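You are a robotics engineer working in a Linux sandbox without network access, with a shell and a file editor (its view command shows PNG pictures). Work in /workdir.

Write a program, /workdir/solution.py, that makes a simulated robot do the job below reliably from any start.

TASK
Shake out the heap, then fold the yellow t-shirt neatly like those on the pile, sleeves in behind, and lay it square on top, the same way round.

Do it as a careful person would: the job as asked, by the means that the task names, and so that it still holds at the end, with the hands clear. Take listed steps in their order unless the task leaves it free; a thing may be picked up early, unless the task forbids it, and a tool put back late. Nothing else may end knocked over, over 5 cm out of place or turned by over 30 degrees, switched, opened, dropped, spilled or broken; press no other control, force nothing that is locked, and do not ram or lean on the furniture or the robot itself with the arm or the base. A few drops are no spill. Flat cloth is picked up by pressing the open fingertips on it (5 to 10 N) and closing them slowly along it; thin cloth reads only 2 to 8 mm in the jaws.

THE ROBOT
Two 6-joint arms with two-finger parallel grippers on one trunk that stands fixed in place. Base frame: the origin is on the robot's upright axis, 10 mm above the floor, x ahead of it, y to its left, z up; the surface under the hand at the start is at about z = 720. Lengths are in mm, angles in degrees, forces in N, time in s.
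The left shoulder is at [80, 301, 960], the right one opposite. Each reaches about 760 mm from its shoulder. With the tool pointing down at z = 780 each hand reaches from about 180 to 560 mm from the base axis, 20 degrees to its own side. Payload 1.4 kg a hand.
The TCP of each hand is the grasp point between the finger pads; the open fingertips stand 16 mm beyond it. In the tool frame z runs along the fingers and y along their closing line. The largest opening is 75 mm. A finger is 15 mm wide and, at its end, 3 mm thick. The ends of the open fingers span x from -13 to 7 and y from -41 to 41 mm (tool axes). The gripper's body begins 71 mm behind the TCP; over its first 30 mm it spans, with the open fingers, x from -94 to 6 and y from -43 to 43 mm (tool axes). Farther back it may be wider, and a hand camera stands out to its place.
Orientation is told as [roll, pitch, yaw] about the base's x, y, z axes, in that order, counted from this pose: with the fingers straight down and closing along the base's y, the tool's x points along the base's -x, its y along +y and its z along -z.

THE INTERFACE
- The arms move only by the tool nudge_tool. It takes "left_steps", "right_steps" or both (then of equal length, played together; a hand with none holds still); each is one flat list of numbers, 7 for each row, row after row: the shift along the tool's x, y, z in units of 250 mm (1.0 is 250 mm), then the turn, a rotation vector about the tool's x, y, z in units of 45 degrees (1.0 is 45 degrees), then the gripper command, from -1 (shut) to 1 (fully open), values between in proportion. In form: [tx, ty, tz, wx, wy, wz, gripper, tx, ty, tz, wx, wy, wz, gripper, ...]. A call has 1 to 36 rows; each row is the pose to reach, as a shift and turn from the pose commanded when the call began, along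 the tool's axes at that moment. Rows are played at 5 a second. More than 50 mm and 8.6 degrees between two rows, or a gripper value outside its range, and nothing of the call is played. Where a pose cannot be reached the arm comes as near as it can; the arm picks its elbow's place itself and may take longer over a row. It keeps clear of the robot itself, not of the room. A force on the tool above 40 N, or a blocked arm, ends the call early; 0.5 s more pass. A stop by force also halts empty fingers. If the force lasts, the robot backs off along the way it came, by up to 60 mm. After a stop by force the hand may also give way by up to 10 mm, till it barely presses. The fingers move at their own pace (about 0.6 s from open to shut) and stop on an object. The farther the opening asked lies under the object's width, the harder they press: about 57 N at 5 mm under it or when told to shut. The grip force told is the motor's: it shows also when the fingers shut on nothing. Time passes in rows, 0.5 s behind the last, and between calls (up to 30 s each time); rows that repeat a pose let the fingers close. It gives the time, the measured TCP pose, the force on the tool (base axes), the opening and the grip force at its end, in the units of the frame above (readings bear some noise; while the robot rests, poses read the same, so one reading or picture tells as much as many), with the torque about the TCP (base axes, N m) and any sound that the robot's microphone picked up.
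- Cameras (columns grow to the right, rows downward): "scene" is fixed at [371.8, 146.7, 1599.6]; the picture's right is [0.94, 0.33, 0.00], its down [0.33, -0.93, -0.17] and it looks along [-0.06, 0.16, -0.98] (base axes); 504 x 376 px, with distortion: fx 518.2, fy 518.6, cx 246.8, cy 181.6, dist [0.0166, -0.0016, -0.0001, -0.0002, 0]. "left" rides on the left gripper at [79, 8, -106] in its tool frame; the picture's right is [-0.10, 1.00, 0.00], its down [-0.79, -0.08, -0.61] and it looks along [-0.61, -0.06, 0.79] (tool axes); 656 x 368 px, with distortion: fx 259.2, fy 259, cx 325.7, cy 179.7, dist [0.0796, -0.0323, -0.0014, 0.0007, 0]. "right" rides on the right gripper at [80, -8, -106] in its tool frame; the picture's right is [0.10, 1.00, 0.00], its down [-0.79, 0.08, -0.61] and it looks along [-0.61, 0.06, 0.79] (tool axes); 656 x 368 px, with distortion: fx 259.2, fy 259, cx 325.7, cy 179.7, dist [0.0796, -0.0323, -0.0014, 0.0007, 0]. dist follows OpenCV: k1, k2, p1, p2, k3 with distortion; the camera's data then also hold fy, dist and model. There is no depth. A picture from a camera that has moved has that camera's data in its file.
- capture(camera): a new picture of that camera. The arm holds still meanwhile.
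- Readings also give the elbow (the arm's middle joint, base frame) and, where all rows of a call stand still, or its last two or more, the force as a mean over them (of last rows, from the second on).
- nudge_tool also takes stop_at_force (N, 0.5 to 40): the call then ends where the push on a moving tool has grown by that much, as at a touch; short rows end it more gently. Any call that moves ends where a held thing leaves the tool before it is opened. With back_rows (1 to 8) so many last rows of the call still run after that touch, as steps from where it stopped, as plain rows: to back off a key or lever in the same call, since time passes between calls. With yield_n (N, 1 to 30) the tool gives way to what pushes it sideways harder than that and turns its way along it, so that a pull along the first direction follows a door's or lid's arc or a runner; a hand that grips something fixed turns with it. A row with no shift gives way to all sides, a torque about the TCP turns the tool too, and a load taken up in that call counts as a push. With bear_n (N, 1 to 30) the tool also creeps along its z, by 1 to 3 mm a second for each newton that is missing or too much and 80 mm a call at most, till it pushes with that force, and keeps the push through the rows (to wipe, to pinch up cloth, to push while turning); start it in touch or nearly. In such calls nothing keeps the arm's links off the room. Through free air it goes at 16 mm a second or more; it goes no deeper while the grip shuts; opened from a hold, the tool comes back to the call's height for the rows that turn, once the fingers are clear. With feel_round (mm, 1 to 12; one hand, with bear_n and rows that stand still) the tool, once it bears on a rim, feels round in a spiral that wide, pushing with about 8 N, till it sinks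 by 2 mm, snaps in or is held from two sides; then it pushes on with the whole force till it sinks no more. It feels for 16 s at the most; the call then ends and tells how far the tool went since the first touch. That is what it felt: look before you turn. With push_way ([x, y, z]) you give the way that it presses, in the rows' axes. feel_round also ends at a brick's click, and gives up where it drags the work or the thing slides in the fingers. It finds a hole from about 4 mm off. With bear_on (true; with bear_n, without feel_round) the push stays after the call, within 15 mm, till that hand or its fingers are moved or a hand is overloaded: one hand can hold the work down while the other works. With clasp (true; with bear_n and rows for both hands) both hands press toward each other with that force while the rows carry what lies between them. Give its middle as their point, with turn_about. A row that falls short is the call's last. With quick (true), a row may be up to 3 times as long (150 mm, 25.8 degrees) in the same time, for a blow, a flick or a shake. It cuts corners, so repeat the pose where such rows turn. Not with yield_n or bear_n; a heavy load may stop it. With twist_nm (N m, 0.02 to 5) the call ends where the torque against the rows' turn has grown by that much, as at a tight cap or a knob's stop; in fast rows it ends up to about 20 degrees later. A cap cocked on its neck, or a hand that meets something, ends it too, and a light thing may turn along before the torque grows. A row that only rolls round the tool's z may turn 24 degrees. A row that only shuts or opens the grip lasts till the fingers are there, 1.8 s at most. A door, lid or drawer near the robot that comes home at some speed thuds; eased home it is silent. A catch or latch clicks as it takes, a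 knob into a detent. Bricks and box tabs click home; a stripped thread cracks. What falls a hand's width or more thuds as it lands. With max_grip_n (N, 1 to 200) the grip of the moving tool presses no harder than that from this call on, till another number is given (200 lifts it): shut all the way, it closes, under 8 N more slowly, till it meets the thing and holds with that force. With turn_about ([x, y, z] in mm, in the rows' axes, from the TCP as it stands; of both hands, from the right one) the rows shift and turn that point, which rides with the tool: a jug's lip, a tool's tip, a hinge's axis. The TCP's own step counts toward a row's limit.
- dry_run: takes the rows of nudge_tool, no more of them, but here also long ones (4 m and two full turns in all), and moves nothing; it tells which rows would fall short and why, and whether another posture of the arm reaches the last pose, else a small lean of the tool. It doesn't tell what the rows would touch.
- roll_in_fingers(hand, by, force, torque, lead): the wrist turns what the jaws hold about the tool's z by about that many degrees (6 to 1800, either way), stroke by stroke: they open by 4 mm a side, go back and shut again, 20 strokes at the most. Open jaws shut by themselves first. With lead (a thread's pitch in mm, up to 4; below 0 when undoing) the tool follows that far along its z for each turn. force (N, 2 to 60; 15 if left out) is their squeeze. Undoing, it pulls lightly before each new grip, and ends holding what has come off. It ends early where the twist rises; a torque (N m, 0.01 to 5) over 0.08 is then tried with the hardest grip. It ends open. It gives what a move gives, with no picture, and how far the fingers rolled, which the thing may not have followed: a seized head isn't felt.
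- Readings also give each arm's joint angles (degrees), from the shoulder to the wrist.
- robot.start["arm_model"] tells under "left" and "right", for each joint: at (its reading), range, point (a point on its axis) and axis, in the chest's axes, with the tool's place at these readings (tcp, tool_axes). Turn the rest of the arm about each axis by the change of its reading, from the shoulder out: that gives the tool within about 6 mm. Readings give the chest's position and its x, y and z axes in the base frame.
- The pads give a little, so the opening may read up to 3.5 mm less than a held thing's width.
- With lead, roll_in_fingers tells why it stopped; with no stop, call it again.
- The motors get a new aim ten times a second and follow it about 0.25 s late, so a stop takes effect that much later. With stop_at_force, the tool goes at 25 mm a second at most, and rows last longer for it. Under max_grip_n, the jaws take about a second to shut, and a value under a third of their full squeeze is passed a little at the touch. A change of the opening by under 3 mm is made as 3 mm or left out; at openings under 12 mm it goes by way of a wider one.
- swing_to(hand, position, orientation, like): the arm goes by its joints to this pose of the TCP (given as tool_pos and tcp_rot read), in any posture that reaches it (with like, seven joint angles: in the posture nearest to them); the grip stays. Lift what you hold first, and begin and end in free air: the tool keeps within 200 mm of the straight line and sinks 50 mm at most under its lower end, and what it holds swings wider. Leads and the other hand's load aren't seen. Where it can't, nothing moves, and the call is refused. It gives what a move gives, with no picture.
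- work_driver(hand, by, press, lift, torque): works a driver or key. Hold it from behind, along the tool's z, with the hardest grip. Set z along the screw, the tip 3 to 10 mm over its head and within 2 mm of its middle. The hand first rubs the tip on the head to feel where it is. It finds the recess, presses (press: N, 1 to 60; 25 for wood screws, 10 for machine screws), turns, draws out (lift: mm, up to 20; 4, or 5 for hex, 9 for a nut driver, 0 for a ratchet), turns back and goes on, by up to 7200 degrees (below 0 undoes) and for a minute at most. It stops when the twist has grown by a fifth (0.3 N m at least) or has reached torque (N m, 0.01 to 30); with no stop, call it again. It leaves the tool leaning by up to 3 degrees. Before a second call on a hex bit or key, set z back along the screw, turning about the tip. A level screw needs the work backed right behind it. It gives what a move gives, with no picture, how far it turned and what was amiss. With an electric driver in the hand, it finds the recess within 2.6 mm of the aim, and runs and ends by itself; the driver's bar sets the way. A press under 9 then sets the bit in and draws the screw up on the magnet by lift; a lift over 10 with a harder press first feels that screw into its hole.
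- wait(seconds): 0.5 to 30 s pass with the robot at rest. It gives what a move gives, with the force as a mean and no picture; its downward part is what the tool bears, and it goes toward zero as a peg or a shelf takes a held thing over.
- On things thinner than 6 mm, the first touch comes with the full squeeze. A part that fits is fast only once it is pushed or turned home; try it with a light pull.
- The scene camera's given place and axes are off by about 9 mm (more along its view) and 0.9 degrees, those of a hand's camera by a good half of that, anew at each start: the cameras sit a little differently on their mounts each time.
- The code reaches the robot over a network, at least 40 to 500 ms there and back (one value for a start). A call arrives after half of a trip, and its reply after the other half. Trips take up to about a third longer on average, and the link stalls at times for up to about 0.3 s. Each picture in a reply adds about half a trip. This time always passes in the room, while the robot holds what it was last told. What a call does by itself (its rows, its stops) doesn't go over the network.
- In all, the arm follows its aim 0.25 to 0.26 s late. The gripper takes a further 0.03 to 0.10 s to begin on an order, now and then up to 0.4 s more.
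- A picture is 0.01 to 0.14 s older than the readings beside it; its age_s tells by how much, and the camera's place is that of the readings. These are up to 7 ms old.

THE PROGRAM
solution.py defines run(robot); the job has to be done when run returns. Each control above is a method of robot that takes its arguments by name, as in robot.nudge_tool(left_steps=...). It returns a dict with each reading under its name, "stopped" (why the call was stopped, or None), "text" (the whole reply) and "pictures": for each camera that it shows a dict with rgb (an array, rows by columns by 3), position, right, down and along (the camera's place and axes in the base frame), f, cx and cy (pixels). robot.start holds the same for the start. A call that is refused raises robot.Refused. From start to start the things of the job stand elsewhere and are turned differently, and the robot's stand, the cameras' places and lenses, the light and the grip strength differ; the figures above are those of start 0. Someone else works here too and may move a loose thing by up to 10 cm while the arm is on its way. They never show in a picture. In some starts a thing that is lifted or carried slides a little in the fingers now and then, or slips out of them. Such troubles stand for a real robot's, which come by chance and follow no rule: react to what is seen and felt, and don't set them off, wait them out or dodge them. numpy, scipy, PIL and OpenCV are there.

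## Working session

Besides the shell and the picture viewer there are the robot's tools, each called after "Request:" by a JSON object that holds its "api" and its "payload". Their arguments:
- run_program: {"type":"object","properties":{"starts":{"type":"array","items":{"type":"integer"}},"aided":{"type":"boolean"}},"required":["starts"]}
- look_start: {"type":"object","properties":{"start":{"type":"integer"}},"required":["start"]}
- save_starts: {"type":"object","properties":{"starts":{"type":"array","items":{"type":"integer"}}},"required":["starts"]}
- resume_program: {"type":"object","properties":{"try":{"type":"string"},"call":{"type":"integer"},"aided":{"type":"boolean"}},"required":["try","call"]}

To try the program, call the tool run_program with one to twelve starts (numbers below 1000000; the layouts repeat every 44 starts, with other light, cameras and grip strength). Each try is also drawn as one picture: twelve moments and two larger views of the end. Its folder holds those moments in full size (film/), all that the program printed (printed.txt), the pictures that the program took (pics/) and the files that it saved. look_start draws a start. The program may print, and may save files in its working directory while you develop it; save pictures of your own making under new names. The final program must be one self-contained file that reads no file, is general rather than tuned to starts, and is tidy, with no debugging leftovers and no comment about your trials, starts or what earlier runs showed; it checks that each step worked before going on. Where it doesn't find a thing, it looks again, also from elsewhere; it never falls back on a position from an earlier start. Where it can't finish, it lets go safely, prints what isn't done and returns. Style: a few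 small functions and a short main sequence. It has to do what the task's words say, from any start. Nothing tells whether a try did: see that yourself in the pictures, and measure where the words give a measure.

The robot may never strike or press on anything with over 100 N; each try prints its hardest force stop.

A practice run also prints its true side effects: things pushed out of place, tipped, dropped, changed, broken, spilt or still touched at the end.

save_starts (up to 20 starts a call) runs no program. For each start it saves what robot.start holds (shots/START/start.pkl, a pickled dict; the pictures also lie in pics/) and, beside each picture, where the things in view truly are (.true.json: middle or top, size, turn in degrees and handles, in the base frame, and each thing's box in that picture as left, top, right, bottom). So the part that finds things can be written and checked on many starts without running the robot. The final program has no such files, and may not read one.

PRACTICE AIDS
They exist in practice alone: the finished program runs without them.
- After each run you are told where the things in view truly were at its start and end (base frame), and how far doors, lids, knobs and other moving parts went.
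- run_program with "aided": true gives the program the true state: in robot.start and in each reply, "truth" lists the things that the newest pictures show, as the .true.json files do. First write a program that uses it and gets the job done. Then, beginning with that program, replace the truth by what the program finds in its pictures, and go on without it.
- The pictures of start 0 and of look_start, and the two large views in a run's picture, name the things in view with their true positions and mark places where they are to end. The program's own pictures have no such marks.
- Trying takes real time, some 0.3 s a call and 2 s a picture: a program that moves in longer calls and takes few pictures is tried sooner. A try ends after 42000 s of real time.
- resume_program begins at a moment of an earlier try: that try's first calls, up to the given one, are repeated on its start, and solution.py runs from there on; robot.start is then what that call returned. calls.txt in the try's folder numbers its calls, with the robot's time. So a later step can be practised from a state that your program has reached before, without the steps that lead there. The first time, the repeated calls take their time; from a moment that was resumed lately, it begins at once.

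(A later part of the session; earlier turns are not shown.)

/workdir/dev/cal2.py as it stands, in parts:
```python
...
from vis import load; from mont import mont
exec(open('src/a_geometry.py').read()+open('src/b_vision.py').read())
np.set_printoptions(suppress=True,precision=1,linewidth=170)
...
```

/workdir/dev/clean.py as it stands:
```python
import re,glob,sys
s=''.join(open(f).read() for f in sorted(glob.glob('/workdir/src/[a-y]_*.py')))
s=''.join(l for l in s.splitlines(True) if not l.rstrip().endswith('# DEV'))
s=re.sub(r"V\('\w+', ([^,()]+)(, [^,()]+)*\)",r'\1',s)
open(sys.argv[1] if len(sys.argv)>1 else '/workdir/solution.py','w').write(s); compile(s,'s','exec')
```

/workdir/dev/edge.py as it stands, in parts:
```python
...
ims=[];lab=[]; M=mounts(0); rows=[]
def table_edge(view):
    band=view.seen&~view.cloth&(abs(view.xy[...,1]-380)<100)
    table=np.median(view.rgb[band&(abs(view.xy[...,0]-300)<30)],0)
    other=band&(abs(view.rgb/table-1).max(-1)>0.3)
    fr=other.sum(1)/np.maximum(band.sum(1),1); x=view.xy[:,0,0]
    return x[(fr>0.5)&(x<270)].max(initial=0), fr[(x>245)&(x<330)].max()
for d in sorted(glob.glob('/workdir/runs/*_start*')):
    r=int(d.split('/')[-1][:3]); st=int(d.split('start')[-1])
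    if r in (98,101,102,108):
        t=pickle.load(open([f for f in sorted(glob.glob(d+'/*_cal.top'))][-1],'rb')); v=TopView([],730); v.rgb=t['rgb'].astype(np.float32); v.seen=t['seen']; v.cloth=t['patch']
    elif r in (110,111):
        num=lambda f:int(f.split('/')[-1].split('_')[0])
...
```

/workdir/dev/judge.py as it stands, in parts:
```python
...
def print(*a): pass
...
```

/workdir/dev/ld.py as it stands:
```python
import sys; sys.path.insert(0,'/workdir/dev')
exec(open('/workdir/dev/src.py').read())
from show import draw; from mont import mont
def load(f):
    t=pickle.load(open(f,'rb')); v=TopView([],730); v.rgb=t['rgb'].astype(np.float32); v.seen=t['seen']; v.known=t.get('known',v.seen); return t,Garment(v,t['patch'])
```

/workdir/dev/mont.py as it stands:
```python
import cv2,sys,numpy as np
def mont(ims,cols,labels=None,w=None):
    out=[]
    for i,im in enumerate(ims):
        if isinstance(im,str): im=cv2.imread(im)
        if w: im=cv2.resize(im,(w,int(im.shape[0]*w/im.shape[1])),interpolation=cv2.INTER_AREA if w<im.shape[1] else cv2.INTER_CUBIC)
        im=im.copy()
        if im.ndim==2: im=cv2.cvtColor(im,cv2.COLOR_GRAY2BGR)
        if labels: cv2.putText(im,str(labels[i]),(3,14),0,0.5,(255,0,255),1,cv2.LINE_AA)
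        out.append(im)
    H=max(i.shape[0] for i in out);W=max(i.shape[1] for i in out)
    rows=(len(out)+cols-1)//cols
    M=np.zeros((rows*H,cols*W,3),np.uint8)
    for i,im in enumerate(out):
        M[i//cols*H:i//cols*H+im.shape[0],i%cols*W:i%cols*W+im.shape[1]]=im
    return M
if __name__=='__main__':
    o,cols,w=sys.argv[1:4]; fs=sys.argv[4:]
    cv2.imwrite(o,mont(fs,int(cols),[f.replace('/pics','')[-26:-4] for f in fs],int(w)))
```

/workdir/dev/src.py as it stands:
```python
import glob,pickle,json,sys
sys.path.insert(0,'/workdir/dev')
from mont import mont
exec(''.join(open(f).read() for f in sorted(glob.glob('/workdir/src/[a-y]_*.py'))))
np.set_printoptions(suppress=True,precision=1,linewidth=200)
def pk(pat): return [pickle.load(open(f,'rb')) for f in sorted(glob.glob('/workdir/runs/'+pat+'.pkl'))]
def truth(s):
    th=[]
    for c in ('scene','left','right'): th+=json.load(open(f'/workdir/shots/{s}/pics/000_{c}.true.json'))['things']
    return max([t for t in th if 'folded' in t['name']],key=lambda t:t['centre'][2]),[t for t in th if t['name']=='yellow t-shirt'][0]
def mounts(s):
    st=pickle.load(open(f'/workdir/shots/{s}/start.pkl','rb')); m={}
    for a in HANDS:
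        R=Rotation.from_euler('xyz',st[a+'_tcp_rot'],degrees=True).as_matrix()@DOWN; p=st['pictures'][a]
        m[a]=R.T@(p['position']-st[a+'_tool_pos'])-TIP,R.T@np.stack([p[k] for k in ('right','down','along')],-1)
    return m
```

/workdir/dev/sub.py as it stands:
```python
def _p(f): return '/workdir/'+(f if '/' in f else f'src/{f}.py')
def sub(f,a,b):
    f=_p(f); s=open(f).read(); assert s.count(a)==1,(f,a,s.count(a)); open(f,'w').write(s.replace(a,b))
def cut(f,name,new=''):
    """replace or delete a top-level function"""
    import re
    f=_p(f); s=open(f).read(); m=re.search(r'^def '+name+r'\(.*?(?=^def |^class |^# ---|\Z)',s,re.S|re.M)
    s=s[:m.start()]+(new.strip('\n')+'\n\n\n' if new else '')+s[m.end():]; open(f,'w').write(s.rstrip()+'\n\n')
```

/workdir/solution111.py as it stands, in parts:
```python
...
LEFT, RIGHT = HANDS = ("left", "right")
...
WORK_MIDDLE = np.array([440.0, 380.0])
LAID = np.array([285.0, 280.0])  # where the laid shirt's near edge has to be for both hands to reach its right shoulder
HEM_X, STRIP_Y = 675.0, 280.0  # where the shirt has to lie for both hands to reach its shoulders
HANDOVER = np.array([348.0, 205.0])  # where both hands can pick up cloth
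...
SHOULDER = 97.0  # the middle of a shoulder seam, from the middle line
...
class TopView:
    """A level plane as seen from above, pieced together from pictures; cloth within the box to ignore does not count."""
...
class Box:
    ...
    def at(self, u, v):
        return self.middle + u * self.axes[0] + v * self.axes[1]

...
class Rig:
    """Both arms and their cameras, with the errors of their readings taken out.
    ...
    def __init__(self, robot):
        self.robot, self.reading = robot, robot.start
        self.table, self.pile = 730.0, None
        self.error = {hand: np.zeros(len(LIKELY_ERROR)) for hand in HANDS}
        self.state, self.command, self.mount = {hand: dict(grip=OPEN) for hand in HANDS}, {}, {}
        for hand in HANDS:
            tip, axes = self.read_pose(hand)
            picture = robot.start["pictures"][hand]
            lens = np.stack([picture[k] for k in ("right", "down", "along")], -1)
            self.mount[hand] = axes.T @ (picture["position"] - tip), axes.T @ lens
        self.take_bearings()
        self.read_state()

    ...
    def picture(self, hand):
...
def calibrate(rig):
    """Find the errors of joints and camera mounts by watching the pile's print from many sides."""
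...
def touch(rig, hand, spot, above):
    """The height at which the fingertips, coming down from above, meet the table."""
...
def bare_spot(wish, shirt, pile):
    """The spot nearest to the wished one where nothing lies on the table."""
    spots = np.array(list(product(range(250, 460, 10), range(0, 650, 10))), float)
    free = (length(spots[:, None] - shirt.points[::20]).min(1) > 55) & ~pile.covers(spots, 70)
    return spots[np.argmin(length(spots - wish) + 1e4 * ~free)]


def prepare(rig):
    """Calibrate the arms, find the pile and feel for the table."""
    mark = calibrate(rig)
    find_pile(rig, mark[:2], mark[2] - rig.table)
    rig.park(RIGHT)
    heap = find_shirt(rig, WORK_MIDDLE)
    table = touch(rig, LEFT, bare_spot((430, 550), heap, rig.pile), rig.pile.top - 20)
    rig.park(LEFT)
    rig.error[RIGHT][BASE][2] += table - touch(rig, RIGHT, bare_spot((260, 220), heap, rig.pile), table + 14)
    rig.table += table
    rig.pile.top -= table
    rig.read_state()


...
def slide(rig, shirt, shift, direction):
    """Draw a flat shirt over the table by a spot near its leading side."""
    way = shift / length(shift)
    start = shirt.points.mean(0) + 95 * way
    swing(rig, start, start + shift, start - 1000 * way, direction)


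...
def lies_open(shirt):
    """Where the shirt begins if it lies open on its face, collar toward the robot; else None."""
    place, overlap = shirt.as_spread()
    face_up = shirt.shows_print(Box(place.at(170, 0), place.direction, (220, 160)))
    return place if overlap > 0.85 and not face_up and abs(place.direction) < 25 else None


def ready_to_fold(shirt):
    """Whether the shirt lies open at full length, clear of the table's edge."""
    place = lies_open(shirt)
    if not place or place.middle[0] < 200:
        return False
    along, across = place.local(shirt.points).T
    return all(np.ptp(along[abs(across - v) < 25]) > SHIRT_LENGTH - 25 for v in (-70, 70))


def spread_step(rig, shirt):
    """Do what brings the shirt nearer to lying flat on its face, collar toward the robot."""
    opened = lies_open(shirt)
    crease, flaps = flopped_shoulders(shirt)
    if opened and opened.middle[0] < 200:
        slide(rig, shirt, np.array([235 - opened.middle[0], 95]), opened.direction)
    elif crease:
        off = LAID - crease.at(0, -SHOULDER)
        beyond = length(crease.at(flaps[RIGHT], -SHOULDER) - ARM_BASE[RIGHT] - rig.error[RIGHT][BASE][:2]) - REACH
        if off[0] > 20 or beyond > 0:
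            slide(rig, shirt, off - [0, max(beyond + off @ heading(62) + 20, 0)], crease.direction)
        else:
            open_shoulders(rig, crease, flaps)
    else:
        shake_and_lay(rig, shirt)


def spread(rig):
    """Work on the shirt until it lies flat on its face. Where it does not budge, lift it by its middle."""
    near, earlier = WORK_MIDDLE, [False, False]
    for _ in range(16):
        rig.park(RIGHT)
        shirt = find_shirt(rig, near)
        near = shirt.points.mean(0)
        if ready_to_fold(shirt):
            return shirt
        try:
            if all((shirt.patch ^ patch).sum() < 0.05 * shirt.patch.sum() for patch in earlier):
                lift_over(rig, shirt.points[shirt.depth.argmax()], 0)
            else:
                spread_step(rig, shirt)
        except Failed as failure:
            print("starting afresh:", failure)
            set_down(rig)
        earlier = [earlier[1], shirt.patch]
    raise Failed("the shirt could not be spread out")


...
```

View /workdir/view/a.png

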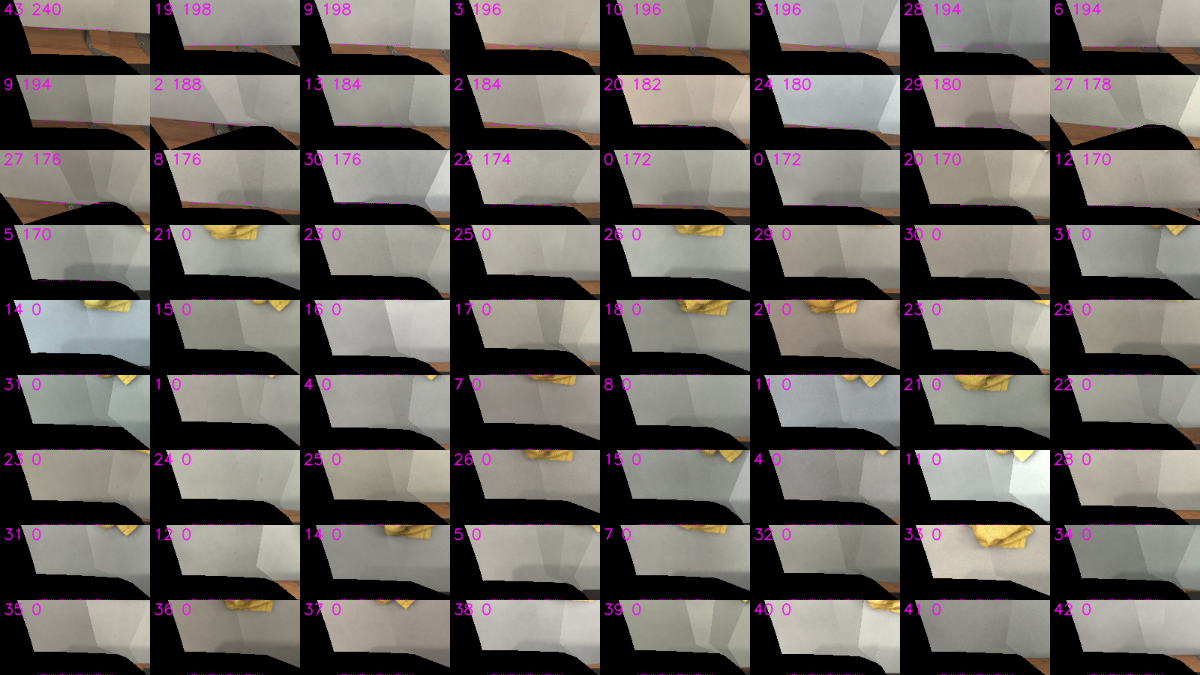

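```bash
cd /workdir; python3 - <<'E'
exec(open('dev/sub.py').read())
sub('a_geometry',"""LAID = np.array([285.0, 280.0])  # where the laid shirt's near edge has to be for both hands to reach its right shoulder
""","""NEAR_X = 190.0  # the hands work on the table from here on
LAID = np.array([285.0, 280.0])  # where the laid shirt's near edge has to be for both hands to reach its right shoulder
""")
sub('c_rig',"""        self.table, self.pile = 730.0, None
""","""        self.table, self.pile = 730.0, None
        self.gap = 0.0  # how far beyond NEAR_X the table begins
""")
sub('d_calibrate','''def prepare(rig):
    """Calibrate the arms, find the pile and feel for the table."""''','''def table_edge(view):
    """Where the table begins on the side where the shirt is to be spread, if that is beyond NEAR_X."""
    x, y = np.moveaxis(view.xy, -1, 0)
    band = view.seen & ~view.cloth & (abs(y - WORK_MIDDLE[1]) < 100)
    colour = np.median(view.rgb[band & (abs(x - 300) < 30)], 0)
    unlike = band & (x < 275) & (abs(view.rgb - colour) > 0.3 * colour).any(-1)
    return x[unlike.sum(1) > band.sum(1) / 2].max(initial=NEAR_X)


def prepare(rig):
    """Calibrate the arms, find the pile and the table's edge, and feel for the table's height."""''')
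sub('d_calibrate',"""    table = touch(rig, LEFT,""","""    rig.gap = table_edge(heap.view) - NEAR_X
    table = touch(rig, LEFT,""")
sub('d_calibrate',"bare_spot((260, 220), heap","bare_spot((260 + rig.gap, 220), heap")
sub('e_spread','''def ready_to_fold(shirt):
    """Whether the shirt lies open at full length, clear of the table's edge."""
    place = lies_open(shirt)
    if not place or place.middle[0] < 200:''','''def too_near(rig, place):
    """By how much an open shirt's collar lies too near to the robot or to the table's edge."""
    return max(NEAR_X + 10 + 0.7 * rig.gap - place.middle[0], 0)


def ready_to_fold(rig, shirt):
    """Whether the shirt lies open at full length, clear of the table's edge."""
    place = lies_open(shirt)
    if not place or too_near(rig, place):''')
sub('e_spread',"""    if opened and opened.middle[0] < 200:
        slide(rig, shirt, np.array([235 - opened.middle[0], 95]), opened.direction)
    elif crease:
        off = LAID - crease.at(0, -SHOULDER)""","""    if opened and too_near(rig, opened):
        slide(rig, shirt, np.array([too_near(rig, opened) + 35, 95]), opened.direction)
    elif crease:
        off = LAID + rig.gap * np.array([1, -0.6]) - crease.at(0, -SHOULDER)""")
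sub('e_spread',"if ready_to_fold(shirt):","if ready_to_fold(rig, shirt):")
E
python3 dev/clean.py; diff solution.py solution111.py | grep -c '^[<>]'; python3 - <<'E'
exec(open('/workdir/dev/ld.py').read())
out=[]
for d in sorted(glob.glob('runs/10[128]_*')):
    t=pickle.load(open(sorted(glob.glob(d+'/*_cal.top'))[-1],'rb')); v=TopView([],730); v.rgb=t['rgb'].astype(np.float32); v.seen=t['seen']; v.cloth=t['patch']; out.append(int(table_edge(v)))
print(out)
E
cat dev/fake.py | head -40
```

```text
33
[190, 190, 190, 190, 190, 190, 190, 198, 190, 190, 190, 190, 190, 190, 190, 196, 190, 190, 194, 190, 190, 198, 196, 190, 190, 190, 190, 190, 190, 190, 190, 190, 196, 190, 190, 190]
"""kinematic stand-in: python3 dev/fake.py <<E code using rig E"""
import sys,io,contextlib; sys.path.insert(0,'/workdir/dev')
import colfit as CF
exec(open('/workdir/dev/src.py').read())
BALLS=np.load('/workdir/dev/balls.npy')
class Fake:
    class Refused(Exception): pass
    def __init__(s,n=2):
        s.start=pickle.load(open(f'/workdir/shots/{n}/start.pkl','rb')); s.r=dict(s.start); s.m=mounts(n); s.verbose=1; s.t=0
    def pose(s,a):
        R=Rotation.from_euler('xyz',s.r[a+'_tcp_rot'],degrees=True).as_matrix()@DOWN; return np.array(s.r[a+'_tool_pos']),R
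    def swing_to(s,**k): return s.r
    def capture(s,camera):
        p,R=s.pose(camera); o,C=s.m[camera]; C=R@C
        return {'pictures':{camera:dict(s.start['pictures'][camera],position=p+R@(TIP+o),right=C[:,0],down=C[:,1],along=C[:,2])}}
    def nudge_tool(s,quick=False,**k):
        P0={a:s.pose(a) for a in HANDS}; G=[]; low=[]; near=[]; ln={a:[] for a in HANDS}
        for i in range(len(next(iter(k.values())))//7):
            for a in HANDS:
                if a+'_steps' in k:
                    r=np.array(k[a+'_steps'][7*i:7*i+7]); p,R=P0[a]; p=p+R@r[:3]*250; R=R@Rotation.from_rotvec(r[3:6]*45,degrees=True).as_matrix(); q,Q=s.pose(a)
                    assert length(p-q)<(150 if quick else 50) and np.degrees(Rotation.from_matrix(Q.T@R).magnitude())<(25.8 if quick else 8.6)
                    s.r[a+'_tool_pos']=p; s.r[a+'_tcp_rot']=Rotation.from_matrix(R@DOWN).as_euler('xyz',degrees=True); s.r[a+'_gripper_width']=max(7,(r[6]+1)*37.5)
                    c=p+R@(TIP+LENS); low.append(c[2]-730); near.append(min(c[0],p[0]-23) if abs(p[1])<520 and min(c[2],p[2])<900 else 999); ln[a].append(-Rotation.from_matrix(R@DOWN).as_euler('ZYX',degrees=True)[1])
            P=[s.pose(a) for a in HANDS]
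            G.append(CF.gap(BALLS,np.array([[np.vstack([p+R@TIP,R.T,CF.chain(a,p+R@TIP,R)]) for a,(p,R) in zip(HANDS,P)]]))[0])
        s.t+=.2*len(G)+.7
        if s.verbose or min(G)<15 or min(near)<192 or min(low)<35: print(f'rows {len(G)} gap {min(G):.0f}@{np.argmin(G)} camh {min(low):.0f} camx {min(near):.0f}',*[f'{a[0]} {s.pose(a)[0].round()} lean {min(v):.0f}..{max(v):.0f}' for a,v in ln.items() if v])
        return s.r
hands=snap=checkpoint=keep=glimpse=stage=lambda *a,**k:0
V=lambda n,*o:o[-1]
robot=Fake(); rig=Rig(robot)
def rect(box):
    v=TopView([],730); return Garment(v,box.covers(v.xy))
if __name__=='__main__': exec(sys.stdin.read())
```

```bash
cd /workdir; rm -rf src112; cp -r src src112
```

```text
(no output)
```

Request:
{"api": "run_program", "payload": {"starts": [87,131,175,219,263,182,186,195,204,223,77,85]}}

```text
start 87: the program ran to its end; ended at 520 s after 297 calls; force stops 0; side effects: none; picture: runs/112_start87/film.png
truly, at the start (base frame, mm): yellow t-shirt middle [485.0, 238.0, 752.0], its own corners (two of the hem, then the upper outer ends) [[485.0, 159.0, 722.0], [480.0, 231.0, 722.0], [585.0, 282.0, 721.0], [405.0, 188.0, 721.0]], the middle of its top edge [511.0, 320.0, 725.0], 20% lying open; folded yellow t-shirt middle [442.0, -62.0, 751.0], turned -86.0 degrees; folded yellow t-shirt middle [455.0, -53.0, 730.0], turned -89.0 degrees
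truly, at the end (base frame, mm): yellow t-shirt middle [421.0, -56.0, 774.0], its own corners (two of the hem, then the upper outer ends) [[483.0, -34.0, 771.0], [452.0, -95.0, 776.0], [463.0, -5.0, 783.0], [402.0, -26.0, 771.0]], the middle of its top edge [539.0, -65.0, 763.0], 28% lying open

start 131: the program ran to its end; ended at 464 s after 305 calls; force stops 0; side effects: none; picture: runs/112_start131/film.png
truly, at the start (base frame, mm): yellow t-shirt middle [485.0, 238.0, 765.0], its own corners (two of the hem, then the upper outer ends) [[485.0, 159.0, 735.0], [480.0, 231.0, 735.0], [585.0, 282.0, 734.0], [405.0, 188.0, 734.0]], the middle of its top edge [511.0, 320.0, 738.0], 20% lying open; folded yellow t-shirt middle [442.0, -62.0, 764.0], turned -86.0 degrees; folded yellow t-shirt middle [455.0, -53.0, 743.0], turned -89.0 degrees
truly, at the end (base frame, mm): yellow t-shirt middle [428.0, -63.0, 789.0], its own corners (two of the hem, then the upper outer ends) [[492.0, -40.0, 786.0], [481.0, -65.0, 781.0], [471.0, -10.0, 796.0], [422.0, -47.0, 786.0]], the middle of its top edge [540.0, -54.0, 776.0], 27% lying open

start 175: the program ran to its end; ended at 490 s after 312 calls; force stops 0; side effects: none; picture: runs/112_start175/film.png
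truly, at the start (base frame, mm): yellow t-shirt middle [485.0, 238.0, 755.0], its own corners (two of the hem, then the upper outer ends) [[485.0, 159.0, 725.0], [480.0, 231.0, 725.0], [585.0, 282.0, 724.0], [405.0, 188.0, 724.0]], the middle of its top edge [511.0, 320.0, 728.0], 20% lying open; folded yellow t-shirt middle [442.0, -62.0, 754.0], turned -86.0 degrees; folded yellow t-shirt middle [455.0, -53.0, 733.0], turned -89.0 degrees
truly, at the end (base frame, mm): yellow t-shirt middle [418.0, -59.0, 777.0], its own corners (two of the hem, then the upper outer ends) [[478.0, -39.0, 780.0], [466.0, -81.0, 773.0], [447.0, -38.0, 778.0], [401.0, -40.0, 774.0]], the middle of its top edge [538.0, -60.0, 766.0], 29% lying open

start 219: the program ran to its end; ended at 551 s after 309 calls; force stops 0; side effects: none; picture: runs/112_start219/film.png
truly, at the start (base frame, mm): yellow t-shirt middle [485.0, 238.0, 753.0], its own corners (two of the hem, then the upper outer ends) [[485.0, 159.0, 723.0], [480.0, 231.0, 723.0], [585.0, 282.0, 722.0], [405.0, 188.0, 722.0]], the middle of its top edge [511.0, 320.0, 726.0], 20% lying open; folded yellow t-shirt middle [442.0, -62.0, 753.0], turned -86.0 degrees; folded yellow t-shirt middle [455.0, -53.0, 731.0], turned -89.0 degrees
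truly, at the end (base frame, mm): yellow t-shirt middle [422.0, -60.0, 775.0], its own corners (two of the hem, then the upper outer ends) [[492.0, -41.0, 778.0], [476.0, -84.0, 771.0], [462.0, -7.0, 785.0], [413.0, -47.0, 777.0]], the middle of its top edge [537.0, -57.0, 765.0], 28% lying open

start 263: the program ran to its end; ended at 541 s after 311 calls; force stops 0; side effects: none; picture: runs/112_start263/film.png
truly, at the start (base frame, mm): yellow t-shirt middle [485.0, 238.0, 753.0], its own corners (two of the hem, then the upper outer ends) [[485.0, 159.0, 723.0], [480.0, 231.0, 723.0], [585.0, 282.0, 723.0], [405.0, 188.0, 723.0]], the middle of its top edge [511.0, 320.0, 727.0], 20% lying open; folded yellow t-shirt middle [442.0, -62.0, 753.0], turned -86.0 degrees; folded yellow t-shirt middle [455.0, -53.0, 732.0], turned -89.0 degrees
truly, at the end (base frame, mm): yellow t-shirt middle [427.0, -63.0, 776.0], its own corners (two of the hem, then the upper outer ends) [[487.0, -44.0, 774.0], [454.0, -80.0, 772.0], [460.0, -21.0, 784.0], [419.0, -60.0, 768.0]], the middle of its top edge [530.0, -60.0, 765.0], 28% lying open

start 182: the program ran to its end; ended at 436 s after 280 calls; force stops 0; side effects: none; picture: runs/112_start182/film.png
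truly, at the start (base frame, mm): yellow t-shirt middle [460.0, 333.0, 754.0], its own corners (two of the hem, then the upper outer ends) [[453.0, 412.0, 723.0], [464.0, 340.0, 723.0], [363.0, 282.0, 723.0], [535.0, 390.0, 723.0]], the middle of its top edge [439.0, 249.0, 727.0], 20% lying open; folded yellow t-shirt middle [385.0, -64.0, 753.0], turned -95.0 degrees; folded yellow t-shirt middle [395.0, -67.0, 732.0], turned -97.0 degrees
truly, at the end (base frame, mm): yellow t-shirt middle [365.0, -56.0, 776.0], its own corners (two of the hem, then the upper outer ends) [[439.0, -42.0, 773.0], [423.0, -82.0, 773.0], [407.0, -31.0, 775.0], [354.0, -23.0, 785.0]], the middle of its top edge [484.0, -77.0, 765.0], 31% lying open

start 186: the program ran to its end; ended at 485 s after 282 calls; force stops 0; side effects: none; picture: runs/112_start186/film.png
truly, at the start (base frame, mm): yellow t-shirt middle [459.0, 261.0, 758.0], its own corners (two of the hem, then the upper outer ends) [[460.0, 182.0, 727.0], [454.0, 254.0, 727.0], [559.0, 306.0, 727.0], [380.0, 210.0, 727.0]], the middle of its top edge [485.0, 344.0, 731.0], 20% lying open; folded yellow t-shirt middle [380.0, -83.0, 757.0], turned -59.0 degrees; folded yellow t-shirt middle [385.0, -78.0, 736.0], turned -62.0 degrees
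truly, at the end (base frame, mm): yellow t-shirt middle [370.0, -87.0, 782.0], its own corners (two of the hem, then the upper outer ends) [[412.0, -37.0, 777.0], [408.0, -80.0, 774.0], [374.0, -63.0, 788.0], [349.0, -75.0, 776.0]], the middle of its top edge [455.0, -31.0, 769.0], 27% lying open

start 195: the program ran to its end; ended at 590 s after 313 calls; force stops 0; side effects: none; picture: runs/112_start195/film.png
truly, at the start (base frame, mm): yellow t-shirt middle [468.0, 332.0, 759.0], its own corners (two of the hem, then the upper outer ends) [[472.0, 253.0, 728.0], [464.0, 325.0, 728.0], [567.0, 381.0, 728.0], [391.0, 278.0, 728.0]], the middle of its top edge [492.0, 416.0, 732.0], 20% lying open; folded yellow t-shirt middle [382.0, -12.0, 758.0], turned -74.0 degrees; folded yellow t-shirt middle [391.0, -1.0, 737.0], turned -76.0 degrees
truly, at the end (base frame, mm): yellow t-shirt middle [365.0, -6.0, 781.0], its own corners (two of the hem, then the upper outer ends) [[429.0, 31.0, 780.0], [428.0, -40.0, 781.0], [392.0, 48.0, 796.0], [336.0, 9.0, 785.0]], the middle of its top edge [478.0, 22.0, 770.0], 28% lying open

start 204: the program ran to its end; ended at 457 s after 281 calls; force stops 0; side effects: none; picture: runs/112_start204/film.png
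truly, at the start (base frame, mm): yellow t-shirt middle [420.0, 307.0, 765.0], its own corners (two of the hem, then the upper outer ends) [[424.0, 228.0, 734.0], [416.0, 300.0, 734.0], [519.0, 355.0, 734.0], [342.0, 253.0, 734.0]], the middle of its top edge [444.0, 390.0, 738.0], 20% lying open; folded yellow t-shirt middle [337.0, -32.0, 764.0], turned -74.0 degrees; folded yellow t-shirt middle [347.0, -20.0, 743.0], turned -77.0 degrees
truly, at the end (base frame, mm): yellow t-shirt middle [323.0, -33.0, 787.0], its own corners (two of the hem, then the upper outer ends) [[383.0, 2.0, 786.0], [369.0, -69.0, 790.0], [351.0, 15.0, 796.0], [320.0, -20.0, 791.0]], the middle of its top edge [432.0, 0.0, 776.0], 29% lying open

start 223: the program ran to its end; ended at 1197 s after 621 calls; force stops 0; side effects: none; picture: runs/112_start223/film.png
truly, at the start (base frame, mm): yellow t-shirt middle [459.0, 178.0, 760.0], its own corners (two of the hem, then the upper outer ends) [[459.0, 257.0, 729.0], [463.0, 184.0, 729.0], [358.0, 135.0, 729.0], [539.0, 228.0, 729.0]], the middle of its top edge [431.0, 95.0, 733.0], 20% lying open; folded yellow t-shirt middle [391.0, -192.0, 759.0], turned -77.0 degrees; folded yellow t-shirt middle [401.0, -181.0, 738.0], turned -80.0 degrees
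truly, at the end (base frame, mm): yellow t-shirt middle [367.0, -185.0, 784.0], its own corners (two of the hem, then the upper outer ends) [[430.0, -162.0, 782.0], [413.0, -187.0, 778.0], [393.0, -125.0, 796.0], [315.0, -187.0, 781.0]], the middle of its top edge [474.0, -176.0, 771.0], 26% lying open; folded yellow t-shirt middle [391.0, -191.0, 759.0], turned -77.0 degrees; folded yellow t-shirt middle [401.0, -181.0, 738.0], turned -80.0 degrees
trying again: the folded shirt is not of the pile's size
trying again: the folded shirt is not of the pile's size

start 77: the program ran to its end; ended at 473 s after 281 calls; force stops 0; side effects: none; picture: runs/112_start77/film.png
truly, at the start (base frame, mm): yellow t-shirt middle [357.0, 324.0, 765.0], its own corners (two of the hem, then the upper outer ends) [[369.0, 246.0, 735.0], [354.0, 317.0, 735.0], [451.0, 382.0, 735.0], [286.0, 263.0, 735.0]], the middle of its top edge [372.0, 410.0, 739.0], 20% lying open; folded yellow t-shirt middle [309.0, -63.0, 765.0], turned -60.0 degrees; folded yellow t-shirt middle [315.0, -57.0, 744.0], turned -62.0 degrees; laundry basket middle [661.0, 18.0, 776.0], turned -94.0 degrees
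truly, at the end (base frame, mm): yellow t-shirt middle [301.0, -68.0, 788.0], its own corners (two of the hem, then the upper outer ends) [[345.0, 4.0, 785.0], [338.0, -43.0, 783.0], [313.0, -46.0, 789.0], [271.0, -44.0, 797.0]], the middle of its top edge [401.0, -17.0, 777.0], 29% lying open

start 85: the program ran to its end; ended at 579 s after 354 calls; force stops 1, the hardest at 62 N; side effects: none; picture: runs/112_start85/film.png
truly, at the start (base frame, mm): yellow t-shirt middle [467.0, 321.0, 753.0], its own corners (two of the hem, then the upper outer ends) [[462.0, 400.0, 722.0], [471.0, 328.0, 722.0], [368.0, 272.0, 722.0], [544.0, 376.0, 722.0]], the middle of its top edge [444.0, 237.0, 726.0], 20% lying open; folded yellow t-shirt middle [399.0, -28.0, 752.0], turned -80.0 degrees; folded yellow t-shirt middle [410.0, -16.0, 731.0], turned -83.0 degrees
truly, at the end (base frame, mm): yellow t-shirt middle [388.0, -28.0, 776.0], its own corners (two of the hem, then the upper outer ends) [[454.0, 4.0, 769.0], [456.0, -38.0, 775.0], [393.0, -19.0, 773.0], [370.0, -11.0, 771.0]], the middle of its top edge [493.0, -4.0, 764.0], 28% lying open
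trying again: stopped in row 12 (right hand): the force on the tool passed its limit at 62 N (the readings are from after the stop); the commanded pose is now the measured one
```

```bash
cd /workdir; cp solution.py solution112.py; python3 dev/judge.py 112 6 2>&1 | head -30; grep -n -i -B6 -A3 'stop' runs/112_start85/calls.txt | head -20; ls runs/112_start85/pics | grep png | tail -32 | tr '\n' ' '; sed -n '255,320p' runs/112_start85/calls.txt | awk '{printf "%s:%s%s ",$1,$2,substr($4,1,1)}'
```

```text
112_start77 size-pile [4. 9.] extent [ 8. 13.] edges [3. 1. 1. 7.] turn 1 out [12.  6.] mark [-9. -8.] rect 233x200/0.89 225x187/0.92
112_start85 size-pile [-4. 22.] extent [-3. 27.] edges [-2. 10. -1. 11.] turn 4 out [10.  6.] mark [-18.   4.] rect 229x213/0.88 231x188/0.91
112_start87 size-pile [13. 14.] extent [18. 16.] edges [-1. 13. 15.  1.] turn 0 out [13.  5.] mark [-5. -7.] rect 242x199/0.90 224x183/0.91
112_start131 size-pile [6. 4.] extent [11.  4.] edges [1. 1. 5. 3.] turn 2 out [14.  3.] mark [-8. -4.] rect 236x192/0.89 225x187/0.91
112_start175 size-pile [12. 17.] extent [11. 20.] edges [-5. 12. 17.  5.] turn -1 out [8. 4.] mark [-4.  2.] rect 233x201/0.91 223x184/0.91
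112_start182 size-pile [12. 20.] extent [19. 27.] edges [-0. 15. 12.  5.] turn 2 out [14.  6.] mark [-18.  -2.] rect 245x209/0.87 227x183/0.92
112_start186 size-pile [-1.  7.] extent [3. 9.] edges [ 1.  4. -2.  3.] turn 4 out [13.  4.] mark [ -7. -10.] rect 228x194/0.89 225x185/0.92
112_start195 size-pile [8. 5.] extent [12.  5.] edges [ 1.  8.  7. -3.] turn -1 out [13.  4.] mark [-16.  -7.] rect 238x191/0.89 227x186/0.91
112_start204 size-pile [2. 9.] extent [ 1. 15.] edges [0. 5. 2. 4.] turn 2 out [9. 6.] mark [-18.  -4.] rect 228x201/0.90 228x187/0.91
112_start219 size-pile [8. 7.] extent [13.  9.] edges [-4.  4. 12.  3.] turn 1 out [12.  5.] mark [-11.   1.] rect 240x196/0.89 226x188/0.91
112_start223 size-pile [8. 0.] extent [15.  3.] edges [-4.  5. 12. -4.] turn -2 out [16.  4.] mark [-11.   0.] rect 243x190/0.88 227x189/0.91
112_start263 size-pile [ 5. 11.] extent [11. 14.] edges [-4.  4.  9.  7.] turn -1 out [17.  7.] mark [5. 4.] rect 238x202/0.86 226x188/0.91
271_left.png 278_left.png 280_left.png 282_left.png 285_left.png 291_left.png 293_left.png 296_left.png 300_left.png 302_left.png 304_left.png 309_left.png 311_left.png 313_left.png 320_left.png 322_left.png 324_left.png 330_left.png 332_left.png 338_left.png 340_left.png 343_left.png 345_left.png 351_left.png 353_left.png 358_right.png 360_right.png 362_left.png 363_right.png 391_right.png 393_right.png 395_right.png 255:375.2c 256:377.0n 257:377.3c 258:379.8n 259:384.6n 260:387.0n 261:387.3c 262:388.8n 263:389.1c 264:390.9n 265:391.2c 266:393.8n 267:398.6n 268:401.4n 269:401.6c 270:403.2n 271:403.5c 272:405.3n 273:405.6c 274:408.6n 275:413.2n 276:416.3n 277:418.9n 278:420.7n 279:421.1c 280:422.6n 281:422.9c 282:424.8n 283:425.1c 284:427.8n 285:432.3n 286:436.3n 287:438.8n 288:440.6n 289:440.9c 290:442.5n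 291:442.8c 292:447.2n 293:452.4n 294:460.2n 295:462.5n 296:462.8c 297:467.6n 298:467.9c 299:471.0n 300:471.4c 301:475.7n 302:476.1c 303:479.6n 304:483.0n 305:485.8n 306:486.8s 307:490.0n 308:490.3c 309:491.9n 310:492.2c 311:495.1n 312:496.1s 313:498.6n 314:498.9c 315:500.4n 316:500.8c 317:503.6n 318:503.9c 319:504.4c 320:510.3n 
```

View /workdir/view/a.png

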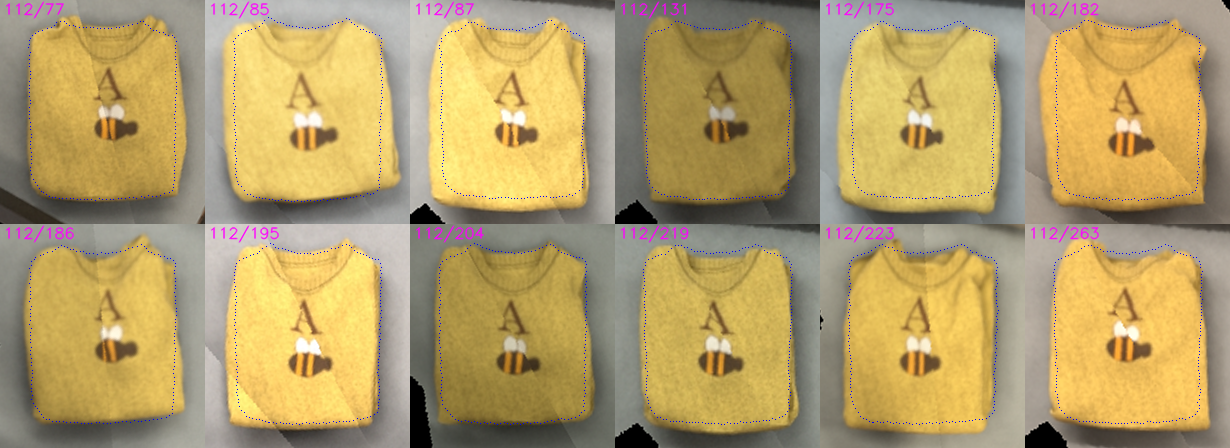

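```bash
cd /workdir; sed -n '1,175p' runs/112_start85/calls.txt | awk '{printf "%s:%s%s ",$1,$2,substr($4,1,1)}'; echo; ls runs/112_start85/pics | grep png | head -75 | sed 's/.png//; s/_left/L/; s/_right/R/' | tr '\n' ' '
```

```text
1:1.4s 2:2.4s 3:4.2n 4:5.2s 5:6.4n 6:6.7c 7:8.2n 8:8.5c 9:10.4n 10:10.7c 11:12.2n 12:12.6c 13:14.3n 14:14.6c 15:15.9n 16:16.3c 17:18.3n 18:18.6c 19:20.1n 20:20.4c 21:22.2n 22:22.5c 23:24.0n 24:24.3c 25:26.5n 26:26.8c 27:28.4n 28:28.7c 29:30.5n 30:30.9c 31:32.6n 32:32.9c 33:36.2n 34:37.2s 35:40.3n 36:40.6c 37:42.3n 38:42.6c 39:44.3n 40:44.6c 41:46.2n 42:46.5c 43:48.5n 44:48.8c 45:50.3n 46:50.6c 47:52.4n 48:52.7c 49:54.3n 50:54.6c 51:56.8n 52:57.1c 53:58.5n 54:58.8c 55:60.3n 56:60.6c 57:62.3n 58:62.6c 59:65.8n 60:66.8s 61:70.4n 62:70.7c 63:72.3n 64:72.6c 65:75.7n 66:76.7s 67:79.2n 68:79.5c 69:81.0n 70:81.3c 71:83.2n 72:83.5c 73:86.3n 74:87.4n 75:88.5n 76:89.5n 77:90.5n 78:91.5n 79:92.6n 80:94.1n 81:95.8n 82:96.8s 83:100.5n 84:101.4s 85:102.4s 86:104.5n 87:106.3n 88:107.3s 89:110.6n 90:111.6s 91:112.8n 92:113.9s 93:115.9n 94:116.2c 95:118.2n 96:118.5c 97:120.1n 98:120.4c 99:122.2n 100:122.5c 101:124.0n 102:124.3c 103:126.2n 104:126.6c 105:128.4n 106:128.7c 107:130.5n 108:130.8c 109:132.4n 110:132.8c 111:134.8n 112:135.1c 113:136.6n 114:136.9c 115:138.4n 116:138.7c 117:140.5n 118:140.8c 119:143.9n 120:145.0s 121:148.2n 122:148.5c 123:150.2n 124:150.4c 125:152.2n 126:152.5c 127:154.1n 128:154.4c 129:156.4n 130:156.7c 131:158.2n 132:158.4c 133:160.2n 134:160.5c 135:161.8n 136:162.2c 137:164.1n 138:164.4c 139:165.8n 140:166.1c 141:167.7n 142:168.0c 143:169.6n 144:169.9c 145:173.0n 146:174.1s 147:177.6n 148:177.9c 149:179.5n 150:179.8c 151:182.9n 152:184.0s 153:186.4n 154:186.7c 155:188.3n 156:188.5c 157:190.4n 158:190.7c 159:193.8n 160:194.8n 161:195.8n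 162:196.9n 163:198.0n 164:199.0n 165:200.1n 166:201.2n 167:202.9n 168:203.9s 169:207.2n 170:208.2n 171:209.2n 172:210.2n 173:211.5n 174:214.6n 175:215.6s 
000L 000R 000_scene 007R 009R 012R 014R 016R 019R 021R 023R 026R 028R 030R 033R 035R 037R 042L 045L 047L 049L 052L 054L 056L 059L 061L 063L 066L 068L 073R 076R 081L 083L 085L 112R 115R 117R 119R 121R 124R 126R 128R 130R 133R 135R 137R 139R 144L 146L 149L 151L 153L 155L 157L 160L 162L 164L 166L 169L 173R 176R 180L 182L 185L 206L 208L 210L 225L 233L 235L 237L 239L 250L 252L 254L 
```

View /workdir/runs/112_start85/film.png

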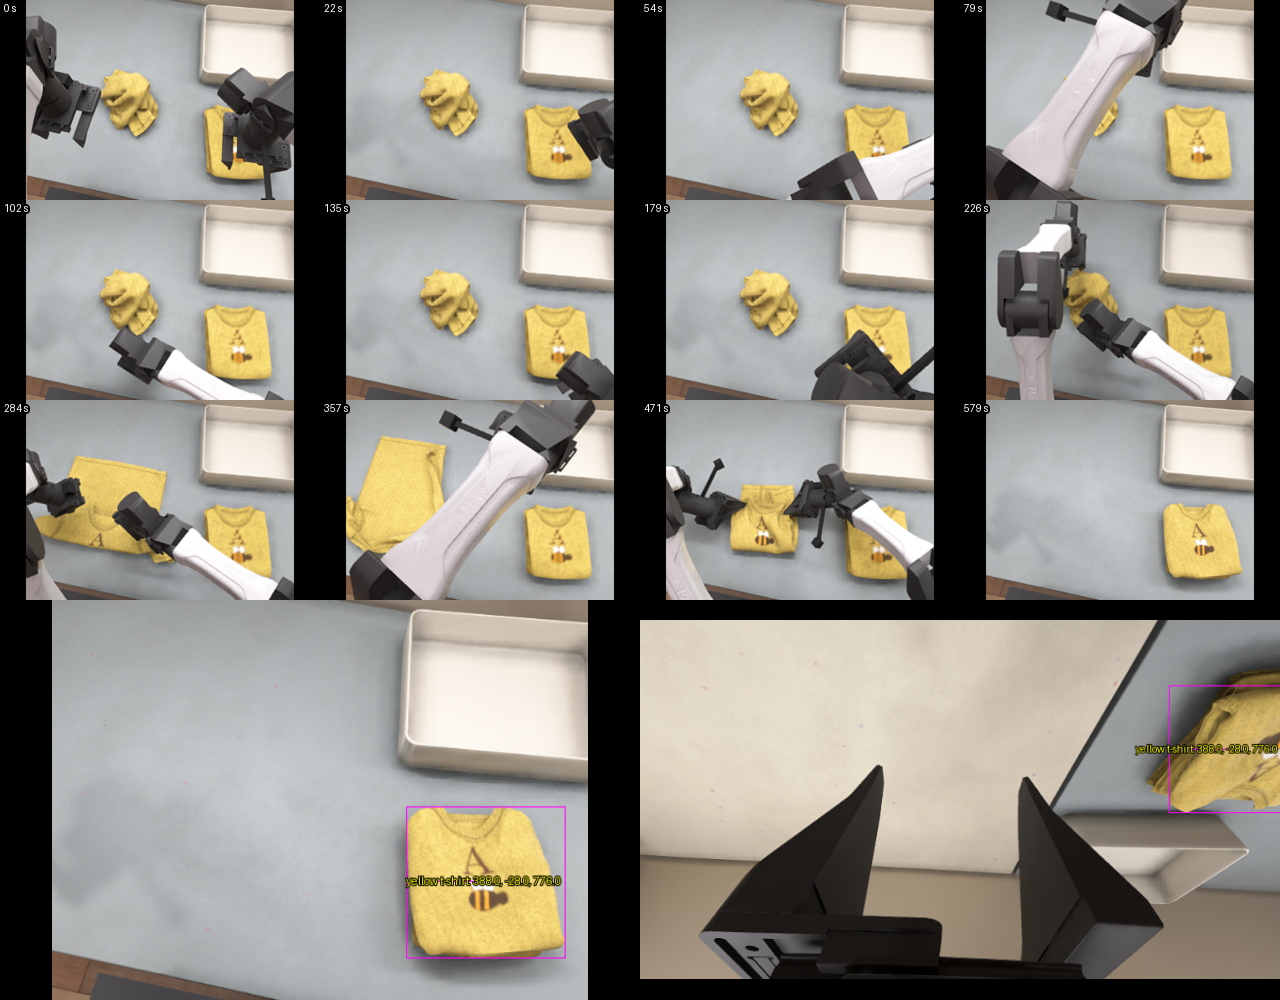

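```bash
cd /workdir; python3 - <<'E'
import glob,re,collections
C=collections.Counter(); D=collections.Counter()
for d in sorted(glob.glob('runs/*_start*')):
    if int(d[5:8]) not in (98,101,102,108,110,111,112): continue
    s=''.join(l.split()[3][0] for l in open(d+'/calls.txt') if len(l.split())>3)
    m=re.search('c(n{4,})s(n{4,})s',s)
    C[len(m.group(1))-3]+=1; D[len(m.group(2))-3]+=1
    if len(m.group(2))-3<=3 or len(m.group(1))-3<=4: print(d,len(m.group(1))-3,len(m.group(2))-3)
print(sorted(C.items()),sorted(D.items()))
E
grep -h '^fit' runs/10[128]_*/log.txt | awk '{print $2}' | sort -n | tr '\n' ' '
cat > /tmp/c85.py <<'E'
exec(open('/workdir/dev/src.py').read())
num=lambda f:int(f.split('/')[-1].split('_')[0]); M=mounts(0)
al=sorted([f for f in glob.glob('/workdir/runs/112_start85/pics/*.json') if 'scene' not in f and '/000_' not in f],key=num)
for first in (0,112):
    rig=Rig.__new__(Rig); rig.table=730.; rig.pile=None; rig.error={h:np.zeros(15) for h in HANDS}; rig.mount=M
    def pic(f):
        j={k:(np.array(v) if isinstance(v,list) else v) for k,v in json.load(open(f)).items()}; j['rgb']=cv2.imread(f[:-4]+'png')[:,:,::-1].copy()
        class R:
            def capture(s,camera): return {'pictures':{camera:j}}
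        rig.robot=R(); return rig.picture(LEFT if 'left' in f else RIGHT)
    it=iter([f for f in al if num(f)>=first]); rig.look=lambda hand,**k: pic(next(it)); rig.park=lambda h:None; rig.read_state=lambda:None
    calibrate(rig)
E
echo; python3 /tmp/c85.py | head
```

```text
runs/098_start23 7 3
runs/098_start31 6 3
runs/101_start106 6 3
runs/101_start67 7 3
runs/101_start75 6 3
runs/102_start132 6 3
runs/102_start136 7 3
runs/102_start138 6 3
runs/102_start142 7 3
runs/108_start111 7 3
runs/108_start184 7 3
runs/110_start117 7 3
runs/110_start119 6 3
runs/110_start176 6 3
runs/110_start178 6 3
runs/110_start181 6 3
runs/111_start41 6 3
runs/112_start182 7 3
runs/112_start186 7 3
runs/112_start223 7 3
runs/112_start85 6 3
[(5, 4), (6, 62), (7, 18)] [(3, 21), (4, 44), (5, 19)]
0.62 0.64 0.67 0.69 0.71 0.74 0.74 0.75 0.75 0.75 0.79 0.79 0.8 0.8 0.81 0.83 0.84 0.86 0.91 0.91 0.92 0.93 0.93 0.93 0.93 0.94 0.94 1.0 1.01 1.06 1.08 1.14 1.23 1.27 1.32 1.61 
patch [382.  -8.] 0.20623368
patch [454. 284.] 0.00888728
patch [366.   4.] 0.3244067
right found 12
left found 10
fit 1.68 [ 0.   0.4 -0.4  1.4 -1.3 -2.4 -3.   4.8 -1.8  0.4 -0.1  0.  -0.7  0.5  7.1] [-0.   0.2 -1.3  6.5 -1.3  1.6  3.  -4.8  1.8  0.6 -0.5 -0.1  6.   8.1 12.5] [348.2 -32.9 759.2]
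patch [376.  -2.] 0.34772906
right found 12
left found 12
fit 1.31 [-0.   0.  -0.1  1.1 -1.2 -2.1 -5.7  5.6  1.5 -0.   0.1  0.1 -1.5 -2.7  6.6] [-0.  -0.2 -1.1  6.8 -0.8  1.9  5.7 -5.6 -1.5  0.4  0.5 -0.1  1.8  6.1  6.8] [348.3 -34.3 762.7]
```

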